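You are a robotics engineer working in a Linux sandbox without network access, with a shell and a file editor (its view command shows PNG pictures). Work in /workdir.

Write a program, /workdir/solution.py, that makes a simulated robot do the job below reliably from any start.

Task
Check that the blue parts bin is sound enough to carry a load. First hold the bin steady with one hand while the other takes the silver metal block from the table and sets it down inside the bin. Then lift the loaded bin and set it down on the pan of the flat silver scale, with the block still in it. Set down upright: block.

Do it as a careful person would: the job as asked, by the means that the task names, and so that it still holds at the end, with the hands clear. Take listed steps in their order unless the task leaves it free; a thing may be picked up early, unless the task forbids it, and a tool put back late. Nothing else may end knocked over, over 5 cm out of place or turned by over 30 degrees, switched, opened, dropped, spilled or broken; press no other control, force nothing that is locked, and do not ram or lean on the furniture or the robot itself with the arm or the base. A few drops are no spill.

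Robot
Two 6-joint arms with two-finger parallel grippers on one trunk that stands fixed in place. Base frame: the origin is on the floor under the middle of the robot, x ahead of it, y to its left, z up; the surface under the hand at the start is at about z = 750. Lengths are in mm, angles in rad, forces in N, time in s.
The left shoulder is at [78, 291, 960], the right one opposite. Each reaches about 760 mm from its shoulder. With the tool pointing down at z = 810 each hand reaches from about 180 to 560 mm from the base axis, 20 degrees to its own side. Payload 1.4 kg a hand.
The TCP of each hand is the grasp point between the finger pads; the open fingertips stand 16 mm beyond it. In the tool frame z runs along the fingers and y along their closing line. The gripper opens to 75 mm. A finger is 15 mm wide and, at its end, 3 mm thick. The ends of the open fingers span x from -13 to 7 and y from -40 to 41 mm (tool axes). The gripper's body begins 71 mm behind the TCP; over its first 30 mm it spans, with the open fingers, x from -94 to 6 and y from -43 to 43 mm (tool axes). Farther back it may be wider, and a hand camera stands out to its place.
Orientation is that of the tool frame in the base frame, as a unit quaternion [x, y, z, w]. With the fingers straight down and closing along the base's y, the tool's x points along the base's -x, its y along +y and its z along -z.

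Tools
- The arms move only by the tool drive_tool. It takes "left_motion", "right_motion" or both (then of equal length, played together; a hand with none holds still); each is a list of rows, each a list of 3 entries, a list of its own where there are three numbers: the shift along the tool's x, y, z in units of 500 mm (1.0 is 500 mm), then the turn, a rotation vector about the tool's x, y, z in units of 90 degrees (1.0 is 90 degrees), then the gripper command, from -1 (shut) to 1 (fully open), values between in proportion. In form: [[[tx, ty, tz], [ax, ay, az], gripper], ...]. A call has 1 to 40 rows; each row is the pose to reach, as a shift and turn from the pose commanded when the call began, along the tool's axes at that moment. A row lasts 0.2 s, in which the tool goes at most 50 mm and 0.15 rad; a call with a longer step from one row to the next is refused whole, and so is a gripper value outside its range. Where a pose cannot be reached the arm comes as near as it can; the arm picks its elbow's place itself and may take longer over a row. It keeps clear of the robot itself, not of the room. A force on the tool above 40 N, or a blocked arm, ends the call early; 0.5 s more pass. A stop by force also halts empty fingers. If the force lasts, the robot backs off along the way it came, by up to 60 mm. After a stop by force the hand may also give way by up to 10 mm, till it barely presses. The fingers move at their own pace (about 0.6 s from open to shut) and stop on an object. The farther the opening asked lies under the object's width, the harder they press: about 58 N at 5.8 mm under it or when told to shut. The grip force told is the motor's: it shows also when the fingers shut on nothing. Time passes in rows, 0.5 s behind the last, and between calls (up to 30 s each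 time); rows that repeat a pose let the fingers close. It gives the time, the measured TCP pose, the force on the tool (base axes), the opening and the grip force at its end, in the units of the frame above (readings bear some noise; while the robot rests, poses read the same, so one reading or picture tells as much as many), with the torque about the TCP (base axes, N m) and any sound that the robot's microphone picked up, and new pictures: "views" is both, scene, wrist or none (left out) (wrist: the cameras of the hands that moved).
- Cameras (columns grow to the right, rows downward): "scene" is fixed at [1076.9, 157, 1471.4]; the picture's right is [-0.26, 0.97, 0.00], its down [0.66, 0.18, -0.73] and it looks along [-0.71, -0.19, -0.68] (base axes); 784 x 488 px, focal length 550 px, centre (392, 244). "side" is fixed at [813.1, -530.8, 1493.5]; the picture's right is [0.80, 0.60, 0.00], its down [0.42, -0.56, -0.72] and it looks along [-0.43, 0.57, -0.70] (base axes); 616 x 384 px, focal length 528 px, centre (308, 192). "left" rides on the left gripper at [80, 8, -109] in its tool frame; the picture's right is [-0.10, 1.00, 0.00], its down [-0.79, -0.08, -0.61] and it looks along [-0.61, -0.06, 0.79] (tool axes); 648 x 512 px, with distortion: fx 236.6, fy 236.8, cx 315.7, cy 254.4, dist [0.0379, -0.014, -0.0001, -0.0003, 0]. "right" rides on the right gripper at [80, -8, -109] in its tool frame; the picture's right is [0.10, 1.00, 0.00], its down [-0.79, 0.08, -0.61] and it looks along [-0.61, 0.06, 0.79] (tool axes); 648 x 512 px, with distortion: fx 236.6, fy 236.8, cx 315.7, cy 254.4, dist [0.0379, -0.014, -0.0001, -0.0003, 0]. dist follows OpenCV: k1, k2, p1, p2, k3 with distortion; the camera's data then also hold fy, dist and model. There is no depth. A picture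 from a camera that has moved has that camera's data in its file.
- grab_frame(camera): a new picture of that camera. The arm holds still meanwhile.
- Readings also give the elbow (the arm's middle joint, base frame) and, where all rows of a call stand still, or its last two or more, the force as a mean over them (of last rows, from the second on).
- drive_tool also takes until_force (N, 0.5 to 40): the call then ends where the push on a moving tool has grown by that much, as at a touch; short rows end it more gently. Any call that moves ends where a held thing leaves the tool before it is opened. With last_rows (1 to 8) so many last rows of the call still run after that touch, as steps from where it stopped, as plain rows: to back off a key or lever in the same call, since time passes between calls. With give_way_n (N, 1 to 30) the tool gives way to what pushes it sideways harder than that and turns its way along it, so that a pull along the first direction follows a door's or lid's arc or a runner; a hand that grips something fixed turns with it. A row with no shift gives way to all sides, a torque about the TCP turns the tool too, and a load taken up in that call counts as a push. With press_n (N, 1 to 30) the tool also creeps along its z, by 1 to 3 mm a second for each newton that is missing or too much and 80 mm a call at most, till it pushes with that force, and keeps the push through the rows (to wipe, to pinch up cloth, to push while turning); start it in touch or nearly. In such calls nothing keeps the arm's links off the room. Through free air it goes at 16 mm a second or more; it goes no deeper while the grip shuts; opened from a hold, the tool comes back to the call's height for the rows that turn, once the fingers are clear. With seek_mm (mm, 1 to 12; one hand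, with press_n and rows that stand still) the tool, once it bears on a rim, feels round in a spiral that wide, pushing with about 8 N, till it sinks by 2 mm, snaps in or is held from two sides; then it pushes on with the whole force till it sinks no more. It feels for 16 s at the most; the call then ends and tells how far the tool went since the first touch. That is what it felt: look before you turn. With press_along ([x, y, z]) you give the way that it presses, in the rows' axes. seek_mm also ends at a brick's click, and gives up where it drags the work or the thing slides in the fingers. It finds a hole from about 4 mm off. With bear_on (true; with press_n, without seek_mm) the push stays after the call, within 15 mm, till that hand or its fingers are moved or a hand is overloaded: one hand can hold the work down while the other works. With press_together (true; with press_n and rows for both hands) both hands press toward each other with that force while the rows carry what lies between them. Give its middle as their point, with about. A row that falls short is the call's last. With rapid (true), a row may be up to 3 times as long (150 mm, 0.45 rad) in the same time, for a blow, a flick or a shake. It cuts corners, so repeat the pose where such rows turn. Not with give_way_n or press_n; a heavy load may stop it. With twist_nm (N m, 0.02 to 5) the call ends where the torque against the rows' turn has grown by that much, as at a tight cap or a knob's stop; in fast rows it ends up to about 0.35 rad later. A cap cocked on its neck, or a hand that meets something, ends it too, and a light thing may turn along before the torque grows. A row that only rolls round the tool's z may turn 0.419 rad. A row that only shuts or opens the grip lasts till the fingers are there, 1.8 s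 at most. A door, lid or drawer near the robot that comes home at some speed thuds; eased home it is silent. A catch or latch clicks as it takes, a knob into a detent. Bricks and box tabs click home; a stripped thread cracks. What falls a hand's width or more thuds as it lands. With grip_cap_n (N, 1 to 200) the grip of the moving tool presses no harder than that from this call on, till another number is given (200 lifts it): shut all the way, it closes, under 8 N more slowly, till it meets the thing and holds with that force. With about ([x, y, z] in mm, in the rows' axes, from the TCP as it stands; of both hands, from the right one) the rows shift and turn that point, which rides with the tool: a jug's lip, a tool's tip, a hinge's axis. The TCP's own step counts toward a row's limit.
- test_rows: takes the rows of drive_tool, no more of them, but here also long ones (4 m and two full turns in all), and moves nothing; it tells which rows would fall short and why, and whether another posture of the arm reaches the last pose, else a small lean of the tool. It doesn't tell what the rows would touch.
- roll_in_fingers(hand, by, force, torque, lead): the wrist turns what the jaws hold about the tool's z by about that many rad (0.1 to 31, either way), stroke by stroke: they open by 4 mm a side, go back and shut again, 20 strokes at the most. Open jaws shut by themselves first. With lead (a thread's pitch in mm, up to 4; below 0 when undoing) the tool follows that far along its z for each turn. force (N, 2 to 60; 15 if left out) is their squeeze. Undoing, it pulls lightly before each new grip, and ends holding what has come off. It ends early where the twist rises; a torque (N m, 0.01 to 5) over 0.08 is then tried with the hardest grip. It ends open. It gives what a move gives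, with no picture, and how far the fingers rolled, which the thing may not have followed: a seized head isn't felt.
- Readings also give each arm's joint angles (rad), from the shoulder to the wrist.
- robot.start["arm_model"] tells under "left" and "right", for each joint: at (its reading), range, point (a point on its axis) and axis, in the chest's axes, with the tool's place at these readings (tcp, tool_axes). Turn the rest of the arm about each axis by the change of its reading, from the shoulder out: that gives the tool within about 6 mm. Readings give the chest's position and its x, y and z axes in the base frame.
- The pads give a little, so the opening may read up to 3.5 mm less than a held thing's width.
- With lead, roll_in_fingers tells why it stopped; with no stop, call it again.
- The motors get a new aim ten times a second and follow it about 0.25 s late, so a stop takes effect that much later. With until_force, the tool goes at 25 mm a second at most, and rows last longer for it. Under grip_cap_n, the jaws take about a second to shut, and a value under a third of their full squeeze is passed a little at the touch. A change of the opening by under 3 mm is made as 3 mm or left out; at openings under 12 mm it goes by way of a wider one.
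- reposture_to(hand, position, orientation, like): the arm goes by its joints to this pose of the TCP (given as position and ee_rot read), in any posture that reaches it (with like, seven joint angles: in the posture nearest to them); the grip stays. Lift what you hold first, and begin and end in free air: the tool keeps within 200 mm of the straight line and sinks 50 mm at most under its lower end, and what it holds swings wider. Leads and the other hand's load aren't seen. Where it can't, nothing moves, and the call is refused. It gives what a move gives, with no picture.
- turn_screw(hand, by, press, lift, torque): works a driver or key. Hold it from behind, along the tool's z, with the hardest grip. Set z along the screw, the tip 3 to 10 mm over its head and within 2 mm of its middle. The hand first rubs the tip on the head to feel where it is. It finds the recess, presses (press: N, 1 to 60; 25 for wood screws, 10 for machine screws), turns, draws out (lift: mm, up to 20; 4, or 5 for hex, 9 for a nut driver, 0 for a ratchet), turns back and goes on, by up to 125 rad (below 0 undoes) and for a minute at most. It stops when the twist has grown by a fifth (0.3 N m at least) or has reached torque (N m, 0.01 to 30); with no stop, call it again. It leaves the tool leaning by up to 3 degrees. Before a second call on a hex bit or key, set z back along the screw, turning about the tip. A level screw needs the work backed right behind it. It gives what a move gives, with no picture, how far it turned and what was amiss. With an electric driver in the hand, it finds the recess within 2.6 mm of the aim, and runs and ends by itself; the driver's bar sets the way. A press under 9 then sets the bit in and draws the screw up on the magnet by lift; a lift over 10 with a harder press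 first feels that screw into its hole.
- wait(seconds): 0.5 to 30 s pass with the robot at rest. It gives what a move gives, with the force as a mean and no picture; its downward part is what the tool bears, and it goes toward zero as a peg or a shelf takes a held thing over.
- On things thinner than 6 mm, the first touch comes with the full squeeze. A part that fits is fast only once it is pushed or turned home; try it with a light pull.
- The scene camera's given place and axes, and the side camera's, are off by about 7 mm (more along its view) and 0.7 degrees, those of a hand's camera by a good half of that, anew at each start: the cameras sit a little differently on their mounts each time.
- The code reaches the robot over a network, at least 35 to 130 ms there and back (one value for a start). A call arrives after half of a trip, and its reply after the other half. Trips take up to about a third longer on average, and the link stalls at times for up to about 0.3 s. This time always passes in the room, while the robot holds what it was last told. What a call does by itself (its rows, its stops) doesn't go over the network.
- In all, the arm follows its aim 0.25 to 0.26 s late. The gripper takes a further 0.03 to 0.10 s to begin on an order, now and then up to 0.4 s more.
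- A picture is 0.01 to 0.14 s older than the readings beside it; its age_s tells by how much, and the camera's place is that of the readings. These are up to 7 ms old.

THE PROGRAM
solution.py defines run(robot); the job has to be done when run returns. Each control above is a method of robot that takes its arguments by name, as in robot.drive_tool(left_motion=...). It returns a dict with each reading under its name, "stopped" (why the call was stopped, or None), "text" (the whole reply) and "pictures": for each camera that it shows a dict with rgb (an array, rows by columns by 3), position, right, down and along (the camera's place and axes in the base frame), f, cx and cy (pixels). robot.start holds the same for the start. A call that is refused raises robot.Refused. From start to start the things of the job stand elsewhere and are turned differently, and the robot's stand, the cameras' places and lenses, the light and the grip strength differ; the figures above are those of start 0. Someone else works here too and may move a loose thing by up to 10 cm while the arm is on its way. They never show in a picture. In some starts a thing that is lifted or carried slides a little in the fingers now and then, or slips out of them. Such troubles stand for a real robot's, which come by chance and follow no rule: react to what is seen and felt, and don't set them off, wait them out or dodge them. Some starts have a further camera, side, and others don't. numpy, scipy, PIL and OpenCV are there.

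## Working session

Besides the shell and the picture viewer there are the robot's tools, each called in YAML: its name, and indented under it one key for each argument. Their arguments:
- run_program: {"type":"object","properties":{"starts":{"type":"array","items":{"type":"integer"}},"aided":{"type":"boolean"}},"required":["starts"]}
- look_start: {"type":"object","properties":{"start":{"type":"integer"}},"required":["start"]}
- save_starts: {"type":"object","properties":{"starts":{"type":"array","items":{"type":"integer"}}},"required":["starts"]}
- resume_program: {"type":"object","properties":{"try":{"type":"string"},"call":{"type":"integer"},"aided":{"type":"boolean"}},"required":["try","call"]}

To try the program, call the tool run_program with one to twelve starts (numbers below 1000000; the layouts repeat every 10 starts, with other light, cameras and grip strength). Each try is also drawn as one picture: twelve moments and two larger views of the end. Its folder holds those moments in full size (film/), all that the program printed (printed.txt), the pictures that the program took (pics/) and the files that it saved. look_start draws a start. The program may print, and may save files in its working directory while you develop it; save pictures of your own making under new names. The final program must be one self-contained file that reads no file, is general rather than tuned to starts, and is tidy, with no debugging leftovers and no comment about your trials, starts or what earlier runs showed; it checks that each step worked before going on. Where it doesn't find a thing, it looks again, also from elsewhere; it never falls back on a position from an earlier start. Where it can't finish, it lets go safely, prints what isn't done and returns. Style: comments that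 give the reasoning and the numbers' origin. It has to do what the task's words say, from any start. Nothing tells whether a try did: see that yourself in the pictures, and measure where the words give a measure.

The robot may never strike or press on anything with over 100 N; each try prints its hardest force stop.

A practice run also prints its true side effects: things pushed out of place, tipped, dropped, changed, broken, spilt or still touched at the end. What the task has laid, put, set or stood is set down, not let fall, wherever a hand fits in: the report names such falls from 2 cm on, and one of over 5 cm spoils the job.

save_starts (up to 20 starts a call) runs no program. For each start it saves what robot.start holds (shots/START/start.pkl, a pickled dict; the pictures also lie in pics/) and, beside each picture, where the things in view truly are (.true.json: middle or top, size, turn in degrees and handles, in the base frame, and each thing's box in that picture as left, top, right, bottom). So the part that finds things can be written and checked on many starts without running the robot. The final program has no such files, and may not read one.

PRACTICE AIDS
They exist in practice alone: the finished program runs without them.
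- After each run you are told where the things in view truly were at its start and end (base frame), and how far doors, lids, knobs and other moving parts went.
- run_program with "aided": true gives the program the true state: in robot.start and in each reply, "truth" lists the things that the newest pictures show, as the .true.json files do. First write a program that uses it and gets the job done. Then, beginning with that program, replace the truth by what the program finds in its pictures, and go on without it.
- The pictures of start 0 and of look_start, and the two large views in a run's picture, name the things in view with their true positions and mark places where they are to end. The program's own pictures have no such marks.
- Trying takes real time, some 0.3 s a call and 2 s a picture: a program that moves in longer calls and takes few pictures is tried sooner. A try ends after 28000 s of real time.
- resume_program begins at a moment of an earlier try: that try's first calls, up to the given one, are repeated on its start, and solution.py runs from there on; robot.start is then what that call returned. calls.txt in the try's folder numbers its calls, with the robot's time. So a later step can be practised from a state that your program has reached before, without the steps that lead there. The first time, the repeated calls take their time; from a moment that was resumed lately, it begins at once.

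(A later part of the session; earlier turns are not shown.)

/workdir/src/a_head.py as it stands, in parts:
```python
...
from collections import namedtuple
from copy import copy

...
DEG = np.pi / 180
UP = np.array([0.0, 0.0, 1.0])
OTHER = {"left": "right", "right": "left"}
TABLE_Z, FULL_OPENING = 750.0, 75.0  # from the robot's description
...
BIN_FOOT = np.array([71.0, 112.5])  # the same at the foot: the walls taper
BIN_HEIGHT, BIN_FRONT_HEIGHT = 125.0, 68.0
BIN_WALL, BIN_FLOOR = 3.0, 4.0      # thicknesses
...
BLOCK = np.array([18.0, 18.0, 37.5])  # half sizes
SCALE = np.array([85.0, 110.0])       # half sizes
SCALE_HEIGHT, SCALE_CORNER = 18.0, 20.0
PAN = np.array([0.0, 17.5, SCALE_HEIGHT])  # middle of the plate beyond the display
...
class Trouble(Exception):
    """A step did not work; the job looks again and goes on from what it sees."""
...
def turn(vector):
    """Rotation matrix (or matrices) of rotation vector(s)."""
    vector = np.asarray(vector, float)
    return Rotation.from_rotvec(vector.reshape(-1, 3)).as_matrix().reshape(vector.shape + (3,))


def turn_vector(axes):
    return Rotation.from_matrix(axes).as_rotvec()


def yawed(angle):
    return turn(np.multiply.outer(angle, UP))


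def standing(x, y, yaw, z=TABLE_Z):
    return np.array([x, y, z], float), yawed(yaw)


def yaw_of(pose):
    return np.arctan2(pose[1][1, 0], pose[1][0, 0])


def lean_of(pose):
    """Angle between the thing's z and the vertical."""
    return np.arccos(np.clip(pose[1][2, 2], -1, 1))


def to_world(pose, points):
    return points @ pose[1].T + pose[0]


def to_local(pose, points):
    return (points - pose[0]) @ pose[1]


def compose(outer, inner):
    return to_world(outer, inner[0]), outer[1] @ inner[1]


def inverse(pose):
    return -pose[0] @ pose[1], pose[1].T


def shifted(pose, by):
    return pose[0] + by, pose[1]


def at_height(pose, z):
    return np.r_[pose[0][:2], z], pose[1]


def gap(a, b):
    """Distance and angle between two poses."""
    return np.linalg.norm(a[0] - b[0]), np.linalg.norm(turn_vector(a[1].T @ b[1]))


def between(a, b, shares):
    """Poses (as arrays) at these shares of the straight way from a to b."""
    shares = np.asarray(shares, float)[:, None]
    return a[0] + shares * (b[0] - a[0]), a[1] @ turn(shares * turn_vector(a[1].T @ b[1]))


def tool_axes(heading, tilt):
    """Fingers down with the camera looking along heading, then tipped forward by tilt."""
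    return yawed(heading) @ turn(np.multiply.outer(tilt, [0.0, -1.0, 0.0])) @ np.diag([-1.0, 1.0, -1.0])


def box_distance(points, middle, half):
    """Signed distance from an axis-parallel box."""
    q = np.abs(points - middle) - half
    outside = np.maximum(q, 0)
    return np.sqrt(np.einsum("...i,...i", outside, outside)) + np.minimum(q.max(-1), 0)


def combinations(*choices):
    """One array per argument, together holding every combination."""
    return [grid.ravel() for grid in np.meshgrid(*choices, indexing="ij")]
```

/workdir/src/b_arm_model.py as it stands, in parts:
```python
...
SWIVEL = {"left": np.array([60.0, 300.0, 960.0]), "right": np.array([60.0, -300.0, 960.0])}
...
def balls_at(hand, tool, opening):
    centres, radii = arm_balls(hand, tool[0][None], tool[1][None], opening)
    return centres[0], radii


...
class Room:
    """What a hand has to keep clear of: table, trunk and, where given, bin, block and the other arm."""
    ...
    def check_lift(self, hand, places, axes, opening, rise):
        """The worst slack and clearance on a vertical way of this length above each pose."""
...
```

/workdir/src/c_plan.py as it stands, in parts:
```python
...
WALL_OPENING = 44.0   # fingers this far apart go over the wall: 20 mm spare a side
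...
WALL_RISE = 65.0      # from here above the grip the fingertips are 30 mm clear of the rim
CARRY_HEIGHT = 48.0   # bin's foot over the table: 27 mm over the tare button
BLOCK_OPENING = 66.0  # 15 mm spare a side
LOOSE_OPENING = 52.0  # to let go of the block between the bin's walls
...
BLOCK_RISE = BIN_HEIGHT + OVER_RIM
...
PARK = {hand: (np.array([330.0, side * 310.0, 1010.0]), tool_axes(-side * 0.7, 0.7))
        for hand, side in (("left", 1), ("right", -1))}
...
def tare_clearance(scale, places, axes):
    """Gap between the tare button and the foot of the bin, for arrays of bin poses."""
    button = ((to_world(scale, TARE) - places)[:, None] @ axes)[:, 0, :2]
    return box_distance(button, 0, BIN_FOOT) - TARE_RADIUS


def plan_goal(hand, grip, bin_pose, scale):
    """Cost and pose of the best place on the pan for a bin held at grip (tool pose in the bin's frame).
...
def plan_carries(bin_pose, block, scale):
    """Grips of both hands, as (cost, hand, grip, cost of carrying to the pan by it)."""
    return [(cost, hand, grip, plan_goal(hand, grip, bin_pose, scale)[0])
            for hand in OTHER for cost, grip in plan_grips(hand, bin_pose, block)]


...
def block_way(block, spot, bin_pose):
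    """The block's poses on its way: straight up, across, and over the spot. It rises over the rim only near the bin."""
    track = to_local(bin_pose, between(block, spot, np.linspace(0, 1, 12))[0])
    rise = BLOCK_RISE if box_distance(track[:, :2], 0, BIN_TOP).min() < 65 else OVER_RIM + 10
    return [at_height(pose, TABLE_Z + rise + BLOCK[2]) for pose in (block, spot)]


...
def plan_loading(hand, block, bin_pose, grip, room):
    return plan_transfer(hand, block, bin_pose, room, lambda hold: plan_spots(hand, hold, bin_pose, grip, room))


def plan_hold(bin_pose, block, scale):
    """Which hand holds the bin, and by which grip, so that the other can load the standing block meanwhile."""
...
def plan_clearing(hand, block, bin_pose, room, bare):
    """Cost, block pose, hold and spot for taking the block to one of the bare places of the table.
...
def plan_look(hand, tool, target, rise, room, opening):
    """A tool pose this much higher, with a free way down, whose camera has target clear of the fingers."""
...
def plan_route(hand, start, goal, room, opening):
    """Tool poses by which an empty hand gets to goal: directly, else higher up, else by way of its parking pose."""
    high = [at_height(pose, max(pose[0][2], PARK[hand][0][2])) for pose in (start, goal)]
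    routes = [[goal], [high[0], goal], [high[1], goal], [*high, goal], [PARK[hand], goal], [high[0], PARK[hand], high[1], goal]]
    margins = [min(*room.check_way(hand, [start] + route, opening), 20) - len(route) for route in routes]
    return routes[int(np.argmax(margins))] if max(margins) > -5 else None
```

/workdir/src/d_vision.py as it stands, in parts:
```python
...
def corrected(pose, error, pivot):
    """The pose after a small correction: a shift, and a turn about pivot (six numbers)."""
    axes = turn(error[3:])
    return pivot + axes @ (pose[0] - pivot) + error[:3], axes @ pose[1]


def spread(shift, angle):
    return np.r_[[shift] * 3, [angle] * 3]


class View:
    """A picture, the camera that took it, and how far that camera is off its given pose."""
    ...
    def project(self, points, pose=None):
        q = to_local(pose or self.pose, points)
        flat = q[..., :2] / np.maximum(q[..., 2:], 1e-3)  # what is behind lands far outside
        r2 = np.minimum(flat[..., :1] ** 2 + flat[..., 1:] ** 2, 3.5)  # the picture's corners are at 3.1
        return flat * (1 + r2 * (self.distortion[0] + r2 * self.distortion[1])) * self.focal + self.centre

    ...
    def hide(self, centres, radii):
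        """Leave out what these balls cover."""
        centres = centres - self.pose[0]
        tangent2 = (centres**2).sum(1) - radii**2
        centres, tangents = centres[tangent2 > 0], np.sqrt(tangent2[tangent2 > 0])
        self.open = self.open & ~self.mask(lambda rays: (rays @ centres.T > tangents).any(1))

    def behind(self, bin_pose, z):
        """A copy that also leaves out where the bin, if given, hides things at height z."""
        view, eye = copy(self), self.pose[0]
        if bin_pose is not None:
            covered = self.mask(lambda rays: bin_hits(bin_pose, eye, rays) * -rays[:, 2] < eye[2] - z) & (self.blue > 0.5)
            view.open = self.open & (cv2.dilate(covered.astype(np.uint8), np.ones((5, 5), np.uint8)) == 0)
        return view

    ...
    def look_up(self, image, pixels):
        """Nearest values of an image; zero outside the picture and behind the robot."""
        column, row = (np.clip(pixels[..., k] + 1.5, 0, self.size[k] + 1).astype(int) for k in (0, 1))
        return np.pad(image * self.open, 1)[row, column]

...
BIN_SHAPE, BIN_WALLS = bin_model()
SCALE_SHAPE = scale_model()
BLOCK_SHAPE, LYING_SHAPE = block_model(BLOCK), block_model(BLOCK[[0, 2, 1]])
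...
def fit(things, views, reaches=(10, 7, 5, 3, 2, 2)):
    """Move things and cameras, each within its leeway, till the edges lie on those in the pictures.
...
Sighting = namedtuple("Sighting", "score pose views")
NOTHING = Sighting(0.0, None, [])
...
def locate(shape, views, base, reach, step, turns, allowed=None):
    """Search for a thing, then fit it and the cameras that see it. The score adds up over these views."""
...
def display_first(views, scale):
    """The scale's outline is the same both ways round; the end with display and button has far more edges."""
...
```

```bash
cd /workdir; cat > src/e_motion.py <<'EOF'


# ---------------------------------------------------------------- arms and cameras

ROW_TIME, MAX_ROWS = 0.2, 40  # from the description of drive_tool, as are the units below
SHIFT_UNIT, TURN_UNIT = 500.0, np.pi / 2
FREE, CAREFUL, GENTLE = 200.0, 110.0, 55.0  # top speeds in mm/s
RADIAN = 330.0                              # a turn of 1 rad counts as this many mm
# How far off a camera may be, from the robot's description; each match of it with the others narrows that.
HAND_LEEWAY, FIXED_LEEWAY, LEAST_LEEWAY = spread(9, 3 * DEG), spread(6, 0.6 * DEG), spread(1.5, 0.15 * DEG)


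class Link:
    """The robot, with its latest readings and the pictures taken since."""

    def __init__(self, robot):
        self.robot = robot
        self.reply = robot.start
        self.pictures = dict(robot.start["pictures"])

    def drive(self, hand, rows):
        try:
            self.reply = self.robot.drive_tool(**{hand + "_motion": rows}, views="none")
        except self.robot.Refused as refusal:
            raise Trouble(f"the {hand} arm refused a move: {refusal}")
        self.pictures = {}

    def picture(self, camera):
        if camera not in self.pictures:
            self.pictures[camera] = self.robot.grab_frame(camera=camera)["pictures"][camera]
        return self.pictures[camera]


class Arm:
    """One arm. Three poses matter: the commanded one (aim), the one read, and the true one.

    The joints are soft, so a load pulls the read pose centimetres off the aim. The true
    pose is a few degrees and mm off the read one; the hand's camera tells by how much.
    """

    def __init__(self, link, hand):
        self.link, self.hand = link, hand
        self.aim = self.read
        self.error, self.leeway = np.zeros(6), HAND_LEEWAY
        self.asked_opening = FULL_OPENING
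        self.grip = None     # the tool's pose in the frame of what it grips
        self.origin = None   # where that thing stood, as long as it is off the ground
        self.way_out = []    # shifts that lead back from the last grip into free air

    @property
    def read(self):
        reply = self.link.reply
        return np.array(reply[self.hand + "_position"]), Rotation.from_quat(reply[self.hand + "_ee_rot"]).as_matrix()

    @property
    def pose(self):
        return corrected(self.read, self.error, self.read[0])

    @property
    def held_pose(self):
        return compose(self.pose, inverse(self.grip))

    @property
    def opening(self):
        return self.link.reply[self.hand + "_opening"]

    def balls(self):
        return balls_at(self.hand, self.pose, self.opening)

    def drive(self, aim, speed, rest=1):
        """Take the aim along a straight line, easing in and out, and rest there for some rows."""
        length, angle = gap(self.aim, aim)
        length = max(length, RADIAN * angle)
        self.leeway = np.minimum(self.leeway + HAND_LEEWAY * length / 400, HAND_LEEWAY)  # the error changes with posture
        count = int(np.pi / 2 * length / (speed * ROW_TIME)) + 1
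        shares = np.r_[(1 - np.cos(np.pi * np.arange(1, count + 1) / count)) / 2, np.ones(rest)]
        way, fingers = list(zip(*between(self.aim, aim, shares))), 2 * self.asked_opening / FULL_OPENING - 1
        for first in range(0, len(way), MAX_ROWS):
            part = way[first:first + MAX_ROWS]
            steps = [compose(inverse(self.aim), pose) for pose in part]
            self.link.drive(self.hand, [[(shift / SHIFT_UNIT).tolist(), (turn_vector(axes) / TURN_UNIT).tolist(), fingers]
                                        for shift, axes in steps])
            stopped = self.link.reply["stopped"]
            self.aim = self.read if stopped else part[-1]  # a stop puts the aim back to where the tool got
            if self.grip is not None and self.opening < 1:  # empty fingers read 0, on the wall about 3
                self.grip = self.origin = None
                raise Trouble(f"it slipped out of the {self.hand} hand")
            if stopped:
                raise Trouble(f"the {self.hand} arm stopped: {stopped}")

    def move(self, goal, speed, lead=False):
        """Go to a true pose; with lead, the aim stays as far ahead of the tool as it is now."""
        aim = goal[0] - self.error[:3], turn(-self.error[3:]) @ goal[1]
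        if lead:
            aim = aim[0] + self.aim[0] - self.read[0], self.aim[1] @ self.read[1].T @ aim[1]
        self.drive(aim, speed)

    def settle(self, goal, within, tries=3):
        """Lead the aim by what is still missing, till the tool is within (mm, rad) of a true pose."""
        for _ in range(tries):
            if np.all(np.less(gap(self.pose, goal), within)):
                return
            self.move(goal, GENTLE, lead=True)

    def set_opening(self, opening):
        self.asked_opening = opening
        self.drive(self.aim, GENTLE, rest=4)  # the fingers take up to 0.4 s to begin and 0.6 s to shut


class Cameras:
    """Makes views of the latest pictures, and keeps what is learnt about the cameras' errors."""

    def __init__(self, link, arms):
        self.link, self.arms = link, arms
        self.fixed = [camera for camera in link.pictures if camera not in arms]
        self.mounts = {camera: SimpleNamespace(error=np.zeros(6), leeway=FIXED_LEEWAY) for camera in self.fixed} | arms

    def view(self, camera):
        mount = self.mounts[camera]
        view = View(camera, self.link.picture(camera), mount.error, mount.leeway, mount.read[0] if camera in self.arms else None)
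        for arm in self.arms.values():
            centres, radii = arm.balls()
            view.hide(centres, radii + (7 if arm is mount else 15))  # a hand's own place in its picture is better known
        return view

    def views(self, *arms):
        """The views of the fixed cameras and of these hands."""
        return [self.view(camera) for camera in self.fixed + [arm.hand for arm in arms]]

    def adopt(self, sighting):
        for view in sighting.views:
            mount = self.mounts[view.camera]
            mount.error, mount.leeway = view.error, np.maximum(mount.leeway / 2, LEAST_LEEWAY)
        return sighting.pose
EOF
sed -i 's/^from copy import copy$/from copy import copy\nfrom types import SimpleNamespace/' src/a_head.py
cat >> src/d_vision.py <<'EOF'


def follow(shape, views, guesses, leeway):
    """Fit a thing that may be off the ground from each of these poses, the likeliest first; the score is the share of edges found."""
    best = NOTHING
    for guess in guesses:
        copies = [copy(view) for view in views]
        (pose,), shares = fit([(shape, guess, leeway)], copies, (24, 18, 13, 10, 7, 5, 3, 2))
        score = np.sort(shares[0])[-2:].mean()  # one view of several may have it hidden
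        if score > best.score + 0.04:
            best = Sighting(score, pose, copies)
    return best


def on_bare_table(views, block):
    """Places within the hands' reach that have nothing but table, and the block, for 70 mm around."""
    step = 10
    x, y = np.meshgrid(np.arange(120, 640, step), np.arange(-520, 521, step))
    points = np.stack([x, y, np.full(x.shape, TABLE_Z)], axis=-1).astype(float)
    bare = box_distance(to_local(block, points), 0, BLOCK) < 30
    for view in views:
        wood = view.other * (view.warmth > -0.02) * (view.warmth < 0.4)
        bare |= view.look_up(wood, view.project(points)) > 0.6
    disc = cv2.getStructuringElement(cv2.MORPH_ELLIPSE, (15, 15)).astype(np.float32)
    share = cv2.filter2D(bare.astype(np.float32), -1, disc / disc.sum(), borderType=cv2.BORDER_CONSTANT)
    return points[::3, ::3][share[::3, ::3] > 0.97][:, :2]
EOF
cat > src/f_job.py <<'EOF'


# ---------------------------------------------------------------- the job

ROUNDS = 16        # an untroubled job takes three
MOVED_REACH = 130  # someone may move a thing by 100 mm
LAID = np.zeros(3), turn([np.pi / 2, 0, 0])  # the block's frame within that of the lying shape
# Where a hand looks from when something is not found: x, y (for the left hand), heading and tilt.
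LOOKOUTS = [(330, 310, -0.7, 0.7), (300, 140, -0.3, 0.1), (450, 200, -0.3, 0.6), (280, 380, 0.2, 0.1)]


class Job:
    """Works in rounds: look where everything is, then do the next step that this calls for."""

    def __init__(self, robot):
        self.link = Link(robot)
        self.arms = {hand: Arm(self.link, hand) for hand in OTHER}
        self.cameras = Cameras(self.link, self.arms)
        self.bin = self.block = self.scale = None
        self.home = None    # where the bin was lifted from the table
        self.holder = None  # the arm that has the bin by its wall

    @property
    def free_arms(self):
        return [arm for arm in self.arms.values() if arm is not self.holder]

    def room(self, arm, block=False):
        return Room(self.bin, self.block if block else None, self.arms[OTHER[arm.hand]].balls())

    # ---- what is the case

    def inside_bin(self, places):
        return box_distance(to_local(self.bin, places)[..., :2], 0, BIN_FOOT - BLOCK[0] / 2) < 0

    def block_stands(self):
        return lean_of(self.block) < np.pi / 4

    def bin_loaded(self):
        return self.block is not None and self.block_stands() and self.inside_bin(self.block[0])

    def over_scale(self, bin_pose):
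        """The share of the bin's foot that is over the scale."""
        x, y = combinations(np.linspace(-1, 1, 9), np.linspace(-1, 1, 13))
        foot = to_local(self.scale, to_world(bin_pose, np.c_[x, y, 0 * x] * np.r_[BIN_FOOT, 0]))
        return (box_distance(foot[:, :2], 0, SCALE - SCALE_CORNER) < SCALE_CORNER).mean()

    def on_pan(self, bin_pose):
        """Whether the bin's middle is well within the pan, and its foot off the tare button."""
        off = np.abs(to_local(self.scale, bin_pose[0]) - PAN)
        return off[:2].max() < 50 and tare_clearance(self.scale, bin_pose[0][None], bin_pose[1][None])[0] > 2

    # ---- looking

    def see_bin(self, arms):
        """Find the resting bin: near where it was, else anywhere."""
        views, found = self.cameras.views(*arms), NOTHING
        if self.bin is not None:
            found = locate(BIN_SHAPE, views, self.bin, MOVED_REACH, 10, np.arange(0, 360, 7.5))
        if found.score < 0.5:
            found = max(found, locate(BIN_SHAPE, views, standing(480, 0, 0), 400, 10, np.arange(0, 360, 7.5)), key=score_of)
        return found

    def see_scale(self, arms):
        """Find the scale. Half hidden, it would seem to wander, so a new place has to match clearly better."""
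        views = [view.behind(self.bin, TABLE_Z + SCALE_HEIGHT) for view in self.cameras.views(*arms)]
        known = self.scale is not None
        stay = locate(SCALE_SHAPE, views, self.scale, 0, 10, [0]) if known else NOTHING
        found = locate(SCALE_SHAPE, views, self.scale if known else standing(560, 0, 0),
                       MOVED_REACH if known else 400, 10, np.arange(0, 180, 5))
        if found.score < max(stay.score + 0.2, 0.55):
            return stay
        return found._replace(pose=display_first(found.views, found.pose))

    def see_block(self, arms, anywhere):
        """Find the block: as it was and near there, or standing or lying anywhere in the bin or on the table."""
        views = self.cameras.views(*arms)

        def on_table(places):
            reachable = np.min([np.linalg.norm(places - swivel, axis=1) for swivel in SWIVEL.values()], axis=0) < 700
            return reachable & (box_distance(to_local(self.bin, places)[:, :2], 0, BIN_FOOT) > 5)

        def attempt(base, lying, reach, allowed):
            shape, half, turns = (LYING_SHAPE, BLOCK[0], range(-90, 90, 10)) if lying else (BLOCK_SHAPE, BLOCK[2], range(-40, 50, 10))
            found = locate(shape, [view.behind(self.bin, base[0][2] + half) for view in views], base, reach, 6, turns, allowed)
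            return found._replace(pose=compose(found.pose, LAID)) if lying and found.score else found

        if not anywhere:
            allowed = self.inside_bin if self.inside_bin(self.block[0]) else on_table
            if self.block_stands():
                return attempt(self.block, False, MOVED_REACH, allowed)
            # The lying shape's z is whichever long face is up.
            quarter = max((yawed(k * np.pi / 2) for k in range(4)), key=lambda axes: (self.block[1] @ axes)[2, 1])
            found = attempt(compose((self.block[0], self.block[1] @ quarter), inverse(LAID)), True, MOVED_REACH, allowed)
            return found._replace(pose=(found.pose[0], found.pose[1] @ quarter.T)) if found.score else found
        options = []
        for lying, half in ((False, BLOCK[2]), (True, BLOCK[0])):
            options.append(attempt(compose(self.bin, standing(0, 0, 0, BIN_FLOOR + half)), lying, 108, self.inside_bin))
            options.append(attempt(standing(400, -60, 0, TABLE_Z + half), lying, 400, on_table))
        return max(options, key=score_of)

    def seek(self, name, see, sure):
        """Look for a thing till its score is sure, if need be with each free hand from several places."""
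        lookouts = [(arm, None if self.bin is None else self.over_bin(arm)) for arm in self.free_arms if name == "block"]
        lookouts += [(arm, (np.array([x, side * y, 1020.0]), tool_axes(side * heading, tilt)))
                     for x, y, heading, tilt in LOOKOUTS for arm in self.free_arms for side in [1 if arm.hand == "left" else -1]]
        found = see(self.free_arms)
        for arm, pose in lookouts:
            if found.score >= sure:
                break
            route = pose and plan_route(arm.hand, arm.pose, pose, self.room(arm), FULL_OPENING)
            if route:
                self.travel(arm, pose)
                found = see(self.free_arms)
                if found.score < sure:
                    self.travel(arm, PARK[arm.hand])
        if found.score < sure:
            raise Trouble(f"the {name} is not to be seen")
        return self.cameras.adopt(found)

    def over_bin(self, arm):
        """A pose from which this hand's camera looks steeply down into the bin."""
        out = (self.bin[0] - SWIVEL[arm.hand]) * [1, 1, 0]
        distance = np.linalg.norm(out)
        axes = tool_axes(np.arctan2(out[1], out[0]), np.clip((distance - 330) / 330, 0.1, 0.9))
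        return at_height((self.bin[0] - out / distance * np.clip(distance - 560, 0, 200), axes), self.bin[0][2] + 235)

    def survey(self):
        self.bin = self.seek("bin", self.see_bin, 0.55)
        if self.scale is None:
            self.scale = self.seek("scale", self.see_scale, 0.7)
        else:
            self.scale = self.see_scale(self.free_arms).pose or self.scale
        if self.over_scale(self.bin) > 0.02:  # it may stand on the scale, or lean on its edge
            guesses = [standing(*self.bin[0][:2], yaw_of(self.bin), TABLE_Z + rise) for rise in (0, SCALE_HEIGHT)]
            self.bin = follow(BIN_SHAPE, self.cameras.views(*self.free_arms), guesses, spread(12, 5 * DEG)).pose or self.bin
            share = self.over_scale(self.bin)
            if not 0.02 < share < 0.6:
                self.bin = standing(*self.bin[0][:2], yaw_of(self.bin), TABLE_Z + SCALE_HEIGHT * (share > 0.5))
        self.block = self.seek("block", lambda arms: self.see_block(arms, anywhere=True), 0.6)

    # ---- small steps

    def travel(self, arm, goal):
        route = plan_route(arm.hand, arm.pose, goal, self.room(arm, block=True), arm.asked_opening)
        if route is None:
            raise Trouble(f"the {arm.hand} hand has no free way")
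        for pose in route:
            arm.move(pose, FREE)

    def take(self, arm, name, grip, opening, widths, see):
        """Grip the bin or the block. The hand looks twice on its way down, and goes by what its own camera sees."""
        middle, rises = (BIN_HEIGHT / 2 * UP, (130, WALL_RISE)) if name == "bin" else (0, (130, 55))
        thing, arm.asked_opening = getattr(self, name), opening
        if name == "block" and self.inside_bin(thing[0]):
            rises = (190, 130)  # still over the rim
        for rise in rises:
            look = plan_look(arm.hand, compose(thing, grip), thing[0] + middle, rise, self.room(arm, block=name == "bin"), opening)
            if rise == rises[0]:
                self.travel(arm, look)
            else:
                arm.move(look, CAREFUL)
            found, before = see([arm]), thing
            if not found.score or (rise == rises[0] and arm.hand not in [view.camera for view in found.views]):
                raise Trouble(f"the {arm.hand} hand does not see the {name}")
            thing = self.cameras.adopt(found)
            setattr(self, name, thing)
            if np.any(np.greater(gap(thing, before), (30, 12 * DEG))):
                raise Trouble(f"the {name} is not where it was")
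            look = compose(thing, compose(inverse(before), look))
        tool = compose(thing, grip)
        if gap(arm.pose, look)[0] > 8:
            arm.move(look, GENTLE)
        arm.way_out = [look[0] - tool[0]]
        arm.move(tool, GENTLE)
        arm.settle(tool, (4, 2 * DEG), tries=2)
        if gap(arm.pose, tool)[0] > 12:
            raise Trouble(f"something keeps the {arm.hand} hand from the {name}")
        grip = compose(inverse(thing), arm.pose)
        arm.set_opening(0)
        if not widths[0] < arm.opening < widths[1]:
            arm.set_opening(opening)
            raise Trouble(f"the {arm.hand} hand did not get hold of the {name}")
        arm.grip = grip

    def bring(self, arm, pose, speed, within=(6, 2 * DEG)):
        """Take the held thing to a pose, making up for the arm's sag."""
        arm.move(compose(pose, arm.grip), speed, lead=True)
        arm.settle(compose(pose, arm.grip), within)

    def set_down(self, arm, pose):
        """Lower the held thing from just over a pose till it rests there."""
        arm.move(compose(pose, arm.grip), GENTLE / 2, lead=True)
        # Now the lead that bore the weight is given up. The aim ends 10 mm too low, more than
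        # the height can be wrong by; so soft an arm presses with a few newtons then.
        arm.move(compose(shifted(pose, -10 * UP), arm.grip), GENTLE)
        arm.origin = None

    def let_go(self, arm):
        """Open the fingers, if they are on something, and go back into free air."""
        on_wall, arm.grip = arm is self.holder, None
        if on_wall:
            self.holder = None
        if 1 < arm.opening < WALL_OPENING - 3:
            arm.set_opening(WALL_OPENING if arm.opening < BLOCK[0] else LOOSE_OPENING)
        while arm.way_out:
            arm.move(shifted(arm.pose, arm.way_out.pop(0)), CAREFUL)

    # ---- large steps

    def hold_bin(self, hand, grip):
        arm = self.arms[hand]
        self.travel(self.arms[OTHER[hand]], PARK[OTHER[hand]])
        self.take(arm, "bin", grip, WALL_OPENING, (1.5, 5.5), self.see_bin)
        self.holder = arm
        # Shutting may have drawn the bin to the fingers by some mm.
        self.bin = self.cameras.adopt(self.see_bin(self.free_arms)) or self.bin
        arm.grip = compose(inverse(self.bin), arm.pose)

    def release_bin(self):
        arm = self.holder
        self.let_go(arm)
        self.travel(arm, PARK[arm.hand])

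    def watch_block(self, arm):
        """See how the block sits in the fingers: it may have turned about the pads, or slid down."""
        view = self.cameras.view(arm.hand)
        view.leeway = spread(0.01, 1e-4)  # only the block's place in the hand is in question
        guesses = [shifted(compose(arm.pose, compose((np.zeros(3), turn([0, angle * DEG, 0])), inverse(arm.grip))), -drop * UP)
                   for drop in (0, 10) for angle in (0, -12, 12)]
        found = follow(BLOCK_SHAPE, [view], guesses, spread(5, 5 * DEG))
        if found.score > 0.45:
            arm.grip = compose(inverse(found.pose), arm.pose)

    def move_block(self, arm, hold, spot):
        """Take the block by this hold and set it down at spot."""
        self.take(arm, "block", hold, BLOCK_OPENING, (32, 40), lambda arms: self.see_block(arms, anywhere=False))
        arm.origin, arm.way_out = self.block, []
        up, over = block_way(self.block, spot, self.bin)
        self.bring(arm, up, CAREFUL)
        self.watch_block(arm)
        self.bring(arm, over, CAREFUL)
        self.watch_block(arm)
        tool = compose(spot, arm.grip)
        if min(*map(np.min, self.room(arm).check_lift(arm.hand, tool[0][None], tool[1][None], LOOSE_OPENING, 60))) < 0:
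            raise Trouble("the block has slid too far in the fingers")
        self.bring(arm, shifted(spot, 14 * UP), CAREFUL, (6, 1.5 * DEG))
        arm.way_out = [(over[0][2] - spot[0][2]) * 0.75 * UP + 25 * UP]
        self.set_down(arm, spot)
        self.block = spot
        self.let_go(arm)

    def watch_bin(self):
        """See how the carried bin hangs: the hand bends under it, and the wall may turn between the pads."""
        arm = self.holder
        guesses = [compose(arm.pose, compose((np.zeros(3), turn([0, angle * DEG, 0])), inverse(arm.grip))) for angle in (0, -12, 12)]
        found = follow(BIN_SHAPE, self.cameras.views(*self.free_arms), guesses, spread(12, 5 * DEG))
        if found.score > 0.45:
            arm.grip = compose(inverse(found.pose), arm.pose)
        self.bin = arm.held_pose

    def carry_bin(self, goal_of):
        """Lift the held bin, carry it level and set it down at goal_of(), which is asked anew on the way."""
        arm, start = self.holder, self.bin
        contents, self.block = compose(inverse(start), self.block), None
        arm.origin, height = start, TABLE_Z + CARRY_HEIGHT
        here = standing(*start[0][:2], yaw_of(start), height)
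        # In steps: each adds what the last fell short by, so the bin hardly tips as its weight comes on.
        for z in np.linspace(start[0][2], height, 4)[1:]:
            self.bring(arm, at_height(here, z), GENTLE, (12, 3 * DEG))
        for _ in range(12):
            self.watch_bin()
            goal = goal_of()
            distance, angle = gap(here, at_height(goal, height))
            if distance < 12 and angle < 8 * DEG:
                break
            legs = np.ceil(max(distance, 100 * angle) / 75)
            self.bring(arm, here, GENTLE, (8, 2 * DEG)) if gap(self.bin, here)[1] > 4 * DEG else None
            here = tuple(part[0] for part in between(here, at_height(goal, height), [1 / legs]))
            self.bring(arm, here, CAREFUL)
        for rise in (CARRY_HEIGHT - SCALE_HEIGHT - 10, 14, 14):
            self.bring(arm, shifted(goal, rise * UP), GENTLE, (4, 1.2 * DEG))
            self.watch_bin()
            if np.all(np.less(gap(self.bin, shifted(goal, 14 * UP)), (8, 2.5 * DEG))):
                break
        self.set_down(arm, goal)
        self.bin, self.block = goal, compose(goal, contents)
        self.release_bin()

    def pan_goal(self):
        """Where the held bin is to go; the scale is looked at again, as it may have been moved."""
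        self.scale = self.see_scale(self.free_arms).pose or self.scale
        cost, goal = plan_goal(self.holder.hand, self.holder.grip, self.bin, self.scale)
        if not np.isfinite(cost):
            raise Trouble("the pan is out of reach by this grip")
        return goal

    def hold_for_carrying(self):
        arm = self.holder
        if arm is not None and np.isfinite(plan_goal(arm.hand, arm.grip, self.bin, self.scale)[0]):
            return
        if arm is not None:
            self.release_bin()
        cost, hand, grip, carry = min(plan_carries(self.bin, self.block, self.scale),
                                      key=lambda option: option[0] + option[3], default=(np.inf,) * 4)
        if not np.isfinite(carry):
            raise Trouble("no grip carries the bin to the pan")
        self.hold_bin(hand, grip)

    def load_block(self):
        """The next step towards a block that stands in the bin."""
        loadable = self.block_stands() and not self.inside_bin(self.block[0])
        if self.holder is None:
            cost, hand, grip = plan_hold(self.bin, self.block, self.scale) if loadable else (np.inf, None, None)
            if hand is not None:
                self.hold_bin(hand, grip)
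            elif not self.tried_holding:
                self.tried_holding = True
                self.hold_for_carrying()
        if self.holder is not None and loadable:
            arm, = self.free_arms
            cost, hold, spot = plan_loading(arm.hand, self.block, self.bin, self.holder.grip, self.room(arm))
            if hold is not None:
                return self.move_block(arm, hold, spot)
            if plan_hold(self.bin, self.block, self.scale)[1] is not None:
                return self.release_bin()
        # The block lies, or no hand can load it from where it is: it goes to a roomy place first.
        bare = on_bare_table(self.cameras.views(*self.free_arms), self.block)
        (cost, block, hold, spot), arm = min(((plan_clearing(arm.hand, self.block, self.bin, self.room(arm), bare), arm)
                                              for arm in self.free_arms), key=lambda option: option[0][0])
        if hold is not None:
            self.block = block
            self.move_block(arm, hold, spot)
        elif self.holder is not None:
            self.release_bin()
        else:
            raise Trouble("no hand gets at the block")

    tried_holding = False

    def step(self):
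        """Do what is due next. Tells whether the job was found done."""
        self.survey()
        raised = self.over_scale(self.bin) > 0.02
        if not raised:
            self.home = self.bin
        if self.bin_loaded():
            if self.on_pan(self.bin) and self.holder is None:
                return True
            for arm in self.free_arms:
                self.travel(arm, PARK[arm.hand])
            self.hold_for_carrying()
            self.carry_bin(self.pan_goal)
        elif raised and self.home is not None:  # on the scale only one hand reaches it
            self.hold_for_carrying()
            self.carry_bin(lambda: self.home)
        else:
            self.load_block()
        return False

    def regroup(self):
        """After a trouble: put back what is still in the air, and free the hand that was at work."""
        for arm in sorted(self.arms.values(), key=lambda arm: arm is self.holder):
            if arm is self.holder and arm.origin is None and arm.grip is not None:
                continue  # it is only steadying the bin
            if arm.origin is not None:
                origin = arm.origin
                height = TABLE_Z + (CARRY_HEIGHT if arm is self.holder else BLOCK_RISE + BLOCK[2])
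                for pose in (at_height(arm.held_pose, height), at_height(origin, height), shifted(origin, 14 * UP)):
                    self.bring(arm, pose, GENTLE)
                self.set_down(arm, origin)
            if not arm.way_out and arm.pose[0][2] < TABLE_Z + BLOCK_RISE + 30:
                arm.way_out = [(TABLE_Z + BLOCK_RISE + 30 - arm.pose[0][2]) * UP]
            self.let_go(arm)
            self.travel(arm, PARK[arm.hand])

    def finish(self):
        for _ in range(ROUNDS):
            try:
                if self.step():
                    return True
            except Trouble as trouble:
                print(f"Trouble: {trouble}.")
                self.recover()
        return False

    def recover(self):
        for _ in range(3):
            try:
                return self.regroup()
            except Trouble as trouble:
                print(f"While clearing the hands: {trouble}.")


def score_of(sighting):
    return sighting.score


def run(robot):
    job = Job(robot)
    if job.finish():
        print("Done: the bin stands on the scale's pan with the block upright in it.")
        return
    if job.holder is not None:
        job.holder.grip = None
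        job.recover()
    print("Not done: " + ("the bin is not on the pan." if job.bin_loaded() else "the block does not stand in the bin."))
EOF
cat > devwrap.py <<'EOF'


# ---- development only
import traceback, pickle
np.set_printoptions(precision=1,suppress=True,linewidth=200)
_TXT=[]; _T={}; _J=[None]; _REC=[]
def _log(s): _TXT.append(s)
def _tp(name):
    t=_T.get({'bin':'blue parts bin','block':'short test block','scale':'parts scale pan'}[name])
    if not t: return ''
    return f"[{' '.join('%d'%v for v in t.get('centre',t.get('top')))} y{t['yaw']:.0f} t{t.get('tilt',0):.0f}]"
def _p(P,mid=0): return 'None' if P is None else f"({' '.join('%d'%round(v) for v in to_world(P,mid*UP))} y{np.degrees(yaw_of(P)):.0f} t{np.degrees(lean_of(P)):.0f})"
class _Robot:
    def __init__(s,r): s.r=r; s.start=r.start; s.Refused=r.Refused; s.n=0; s.note(r.start)
    def note(s,r):
        for t in r.get('truth',[]): _T[t['name']]=t
        return r
    def drive_tool(s,**k):
        s.n+=1; r=s.note(s.r.drive_tool(**k))
        if r['stopped']: _log('  STOP '+str(r['stopped']))
        snd=[l for l in r['text'].split('\n') if 'sound' in l or 'heard' in l or 'thud' in l]
        if snd: _log('  SND '+str(snd))
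        return r
    def grab_frame(s,**k): s.n+=1; return s.note(s.r.grab_frame(**k))
def _wrap(name,fmt):
    f=getattr(Job,name)
    def g(self,*a,**k):
        if name.startswith(('see_','watch_')) and _SAVE:
            pre={n:getattr(self,n) for n in('bin','block','scale')}; mounts={c:(m.error,m.leeway) for c,m in self.cameras.mounts.items()}; grips={h:x.grip for h,x in self.arms.items()}
        r=f(self,*a,**k)
        if name.startswith(('see_','watch_')) and _SAVE:
            pics={c:{**p,'rgb':cv2.imencode('.png',p['rgb'])[1]} for c,p in self.link.pictures.items()}
            _REC.append(dict(name=name,n=self.link.robot.n,pre=pre,mounts=mounts,grips=grips,holder=self.holder and self.holder.hand,args=[[x.hand for x in v] if isinstance(v,list) else getattr(v,'hand',v) for v in a],kw=k,reply={q:v for q,v in self.link.reply.items() if q not in('pictures','truth','text','arm_model')},pics=None if _REC and _REC[-1]['n']==self.link.robot.n else pics,truth=dict(_T)))
        _log(f"{self.link.robot.n} {self.link.reply['time_s']:.0f}s {name} "+fmt(self,r,*a)); return r
    setattr(Job,name,g)
_SAVE=True
_s=lambda n,mid:(lambda j,r,*a:f"{r.score:.2f} {_p(r.pose,mid)} {_tp(n)} "+' '.join(v.camera[:2]+(str(np.r_[v.error[:3],np.degrees(v.error[3:])].round().astype(int).tolist()).replace(' ','') if v.camera in OTHER else '') for v in r.views))
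_wrap('see_bin',_s('bin',62.5)); _wrap('see_block',_s('block',0)); _wrap('see_scale',lambda j,r,*a:f"{r.score:.2f} {_p(r.pose and compose(r.pose,(PAN,np.eye(3))))} {_tp('scale')} "+' '.join(v.camera[:2] for v in r.views))
_wrap('watch_bin',lambda j,r:f"{_F[0]:.2f} {_p(j.bin,62.5)} {_tp('bin')} blk {_tp('block')}")
_wrap('watch_block',lambda j,r,a:f"{_F[0]:.2f} {_p(a.held_pose)} {_tp('block')} grip {a.grip[0]} {np.degrees(np.arccos(-a.grip[1][2,2])):.0f}")
_wrap('take',lambda j,r,a,n,g,*x:f"{n} {a.hand} open {a.opening} grip {a.grip[0]} {np.degrees(np.arccos(-a.grip[1][2,2])):.0f}")
_wrap('set_down',lambda j,r,a,p:f"{_p(p)} held {_p(a.held_pose)} F {j.link.reply[a.hand+'_contact_force']}")
_F=[0]; _follow=follow
def follow(*a):
    r=_follow(*a); _F[0]=r.score; return r
_print=print
def print(*a): _log('## '+' '.join(map(str,a))); _print(*a)
_run=run
def run(robot):
    try: _run(_Robot(robot))
    except Exception: _log(traceback.format_exc()); _print(traceback.format_exc()[-600:])
    finally: open('log.txt','w').write('\n'.join(_TXT)+'\n'); pickle.dump(_REC,open('rec.pkl','wb'))
EOF
cat > build.sh <<'EOF'
cd /workdir; cat src/a_head.py src/b_arm_model.py src/c_plan.py src/d_vision.py src/e_motion.py src/f_job.py "$@" > solution.py; python3 -m py_compile solution.py
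EOF
sh build.sh devwrap.py; df -h /workdir | tail -1
```

```text
/dev/vda        252G  2.4G   79G   3% /
```

run_program:
  starts: [0,2]
  aided: true

```text
start 0: the program ran to its end; ended at 149 s after 113 calls; force stops 0; side effects: none; picture: runs/006_start0/film.png
truly, at the start (base frame, mm): blue parts bin middle [491.0, -40.0, 812.0], turned -103.0 degrees; short test block middle [273.0, -114.0, 787.0], turned 56.0 degrees; cover bin top [491.0, -40.0, 754.0], turned -103.0 degrees; parts scale pan top [677.0, 143.0, 768.0], turned -135.0 degrees; usb stick middle [316.0, -340.0, 754.0], turned -65.0 degrees; down button middle [538.0, -293.0, 798.0], slid to -0.0 (shut 0.0, open 3.0); probe button middle [517.0, -319.0, 798.0], slid to -0.0 (shut 0.0, open 3.0); speed dial middle [488.0, -350.0, 804.0], turned to 70.0 degrees (shut 0.0, open 70.0); parts scale tare button middle [565.0, 178.0, 769.0], slid to -0.0 (shut 0.0, open 2.0); power switch middle [573.0, -264.0, 798.0], turned to 20.0 degrees (shut 0.0, open 20.0); up button middle [560.0, -311.0, 798.0], slid to -0.0 (shut 0.0, open 3.0); cycle button middle [539.0, -337.0, 798.0], slid to -0.0 (shut 0.0, open 3.0); jog box middle [558.0, -330.0, 773.0], turned -129.0 degrees; emergency stop middle [534.0, -387.0, 815.0], slid to 0.0 (shut 0.0, open 7.0); parts scale middle [665.0, 156.0, 759.0], turned -135.0 degrees
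truly, at the end (base frame, mm): blue parts bin middle [686.0, 112.0, 830.0], turned -54.0 degrees; short test block middle [718.0, 142.0, 809.0], turned 112.0 degrees; cover bin top [686.0, 112.0, 772.0], turned -54.0 degrees; parts scale pan top [677.0, 143.0, 768.0], turned -135.0 degrees; usb stick middle [316.0, -340.0, 754.0], turned -65.0 degrees; speed dial middle [488.0, -350.0, 804.0], turned to 70.0 degrees (shut 0.0, open 70.0); probe button middle [517.0, -319.0, 798.0], slid to -0.0 (shut 0.0, open 3.0); emergency stop middle [534.0, -387.0, 815.0], slid to 0.0 (shut 0.0, open 7.0); down button middle [538.0, -293.0, 798.0], slid to -0.0 (shut 0.0, open 3.0); cycle button middle [539.0, -337.0, 798.0], slid to -0.0 (shut 0.0, open 3.0); up button middle [560.0, -311.0, 798.0], slid to -0.0 (shut 0.0, open 3.0); jog box middle [558.0, -330.0, 773.0], turned -129.0 degrees; power switch middle [573.0, -264.0, 798.0], turned to 20.0 degrees (shut 0.0, open 20.0); parts scale tare button middle [565.0, 178.0, 769.0], slid to -0.0 (shut 0.0, open 2.0)
truly, parts that move: down button slides from 0 (shut) to 3 (open) mm: -0 at the start, -0 to -0 on the way, -0 at the end; probe button slides from 0 (shut) to 3 (open) mm: -0 at the start, -0 to -0 on the way, -0 at the end; speed dial turns from 0 (shut) to 70 (open) degrees: 70 at the start, 70 to 70 on the way, 70 at the end; parts scale tare button slides from 0 (shut) to 2 (open) mm: -0 at the start, -0 to -0 on the way, -0 at the end; power switch turns from 0 (shut) to 20 (open) degrees: 20 at the start, 20 to 20 on the way, 20 at the end; up button slides from 0 (shut) to 3 (open) mm: -0 at the start, -0 to -0 on the way, -0 at the end; cycle button slides from 0 (shut) to 3 (open) mm: -0 at the start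, -0 to -0 on the way, -0 at the end; emergency stop slides from 0 (shut) to 7 (open) mm: 0 at the start, 0 to 0 on the way, 0 at the end
Done: the bin stands on the scale's pan with the block upright in it.

start 2: the program ran to its end; ended at 502 s after 321 calls; force stops 0; side effects: short block tipped; picture: runs/006_start2/film.png
truly, at the start (base frame, mm): blue parts bin middle [557.0, -27.0, 812.0], turned 28.0 degrees; short test block middle [474.0, -175.0, 787.0], turned -11.0 degrees; cover bin top [557.0, -27.0, 754.0], turned 28.0 degrees; parts scale pan top [713.0, 107.0, 768.0], turned -135.0 degrees; parts scale tare button middle [600.0, 142.0, 769.0], slid to -0.0 (shut 0.0, open 2.0); usb stick middle [352.0, -375.0, 754.0], turned -65.0 degrees; speed dial middle [523.0, -385.0, 804.0], turned to 70.0 degrees (shut 0.0, open 70.0); probe button middle [552.0, -354.0, 798.0], slid to -0.0 (shut 0.0, open 3.0); down button middle [573.0, -329.0, 798.0], slid to -0.0 (shut 0.0, open 3.0); power switch middle [608.0, -300.0, 798.0], turned to 20.0 degrees (shut 0.0, open 20.0); cycle button middle [575.0, -373.0, 798.0], slid to -0.0 (shut 0.0, open 3.0); up button middle [595.0, -347.0, 798.0], slid to -0.0 (shut 0.0, open 3.0); parts scale middle [700.0, 120.0, 759.0], turned -135.0 degrees; jog box middle [593.0, -366.0, 773.0], turned -129.0 degrees; emergency stop middle [569.0, -423.0, 815.0], slid to 0.0 (shut 0.0, open 7.0)
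truly, at the end (base frame, mm): blue parts bin middle [708.0, 88.0, 830.0], turned 126.0 degrees; short test block middle [754.0, 112.0, 809.0], turned -141.0 degrees; cover bin top [708.0, 88.0, 772.0], turned 126.0 degrees; parts scale pan top [713.0, 107.0, 768.0], turned -135.0 degrees; usb stick middle [352.0, -375.0, 754.0], turned -65.0 degrees; speed dial middle [523.0, -385.0, 804.0], turned to 70.0 degrees (shut 0.0, open 70.0); probe button middle [552.0, -354.0, 798.0], slid to -0.0 (shut 0.0, open 3.0); down button middle [573.0, -329.0, 798.0], slid to -0.0 (shut 0.0, open 3.0); emergency stop middle [569.0, -423.0, 815.0], slid to 0.0 (shut 0.0, open 7.0); cycle button middle [575.0, -373.0, 798.0], slid to -0.0 (shut 0.0, open 3.0); up button middle [595.0, -347.0, 798.0], slid to -0.0 (shut 0.0, open 3.0); power switch middle [608.0, -300.0, 798.0], turned to 20.0 degrees (shut 0.0, open 20.0); jog box middle [593.0, -366.0, 773.0], turned -129.0 degrees; parts scale tare button middle [600.0, 142.0, 769.0], slid to -0.0 (shut 0.0, open 2.0)
truly, parts that move: parts scale tare button slides from 0 (shut) to 2 (open) mm: -0 at the start, -0 to -0 on the way, -0 at the end; speed dial turns from 0 (shut) to 70 (open) degrees: 70 at the start, 70 to 70 on the way, 70 at the end; probe button slides from 0 (shut) to 3 (open) mm: -0 at the start, -0 to -0 on the way, -0 at the end; down button slides from 0 (shut) to 3 (open) mm: -0 at the start, -0 to -0 on the way, -0 at the end; power switch turns from 0 (shut) to 20 (open) degrees: 20 at the start, 20 to 20 on the way, 20 at the end; cycle button slides from 0 (shut) to 3 (open) mm: -0 at the start, -0 to -0 on the way, -0 at the end; up button slides from 0 (shut) to 3 (open) mm: -0 at the start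, -0 to -0 on the way, -0 at the end; emergency stop slides from 0 (shut) to 7 (open) mm: 0 at the start, 0 to 0 on the way, 0 at the end
Trouble: it slipped out of the right hand.
Trouble: the block has slid too far in the fingers.
Trouble: it slipped out of the right hand.
Trouble: the right hand does not see the block.
Trouble: it slipped out of the right hand.
Trouble: the block is not where it was.
Trouble: it slipped out of the right hand.
Trouble: the block is not where it was.
Done: the bin stands on the scale's pan with the block upright in it.
```

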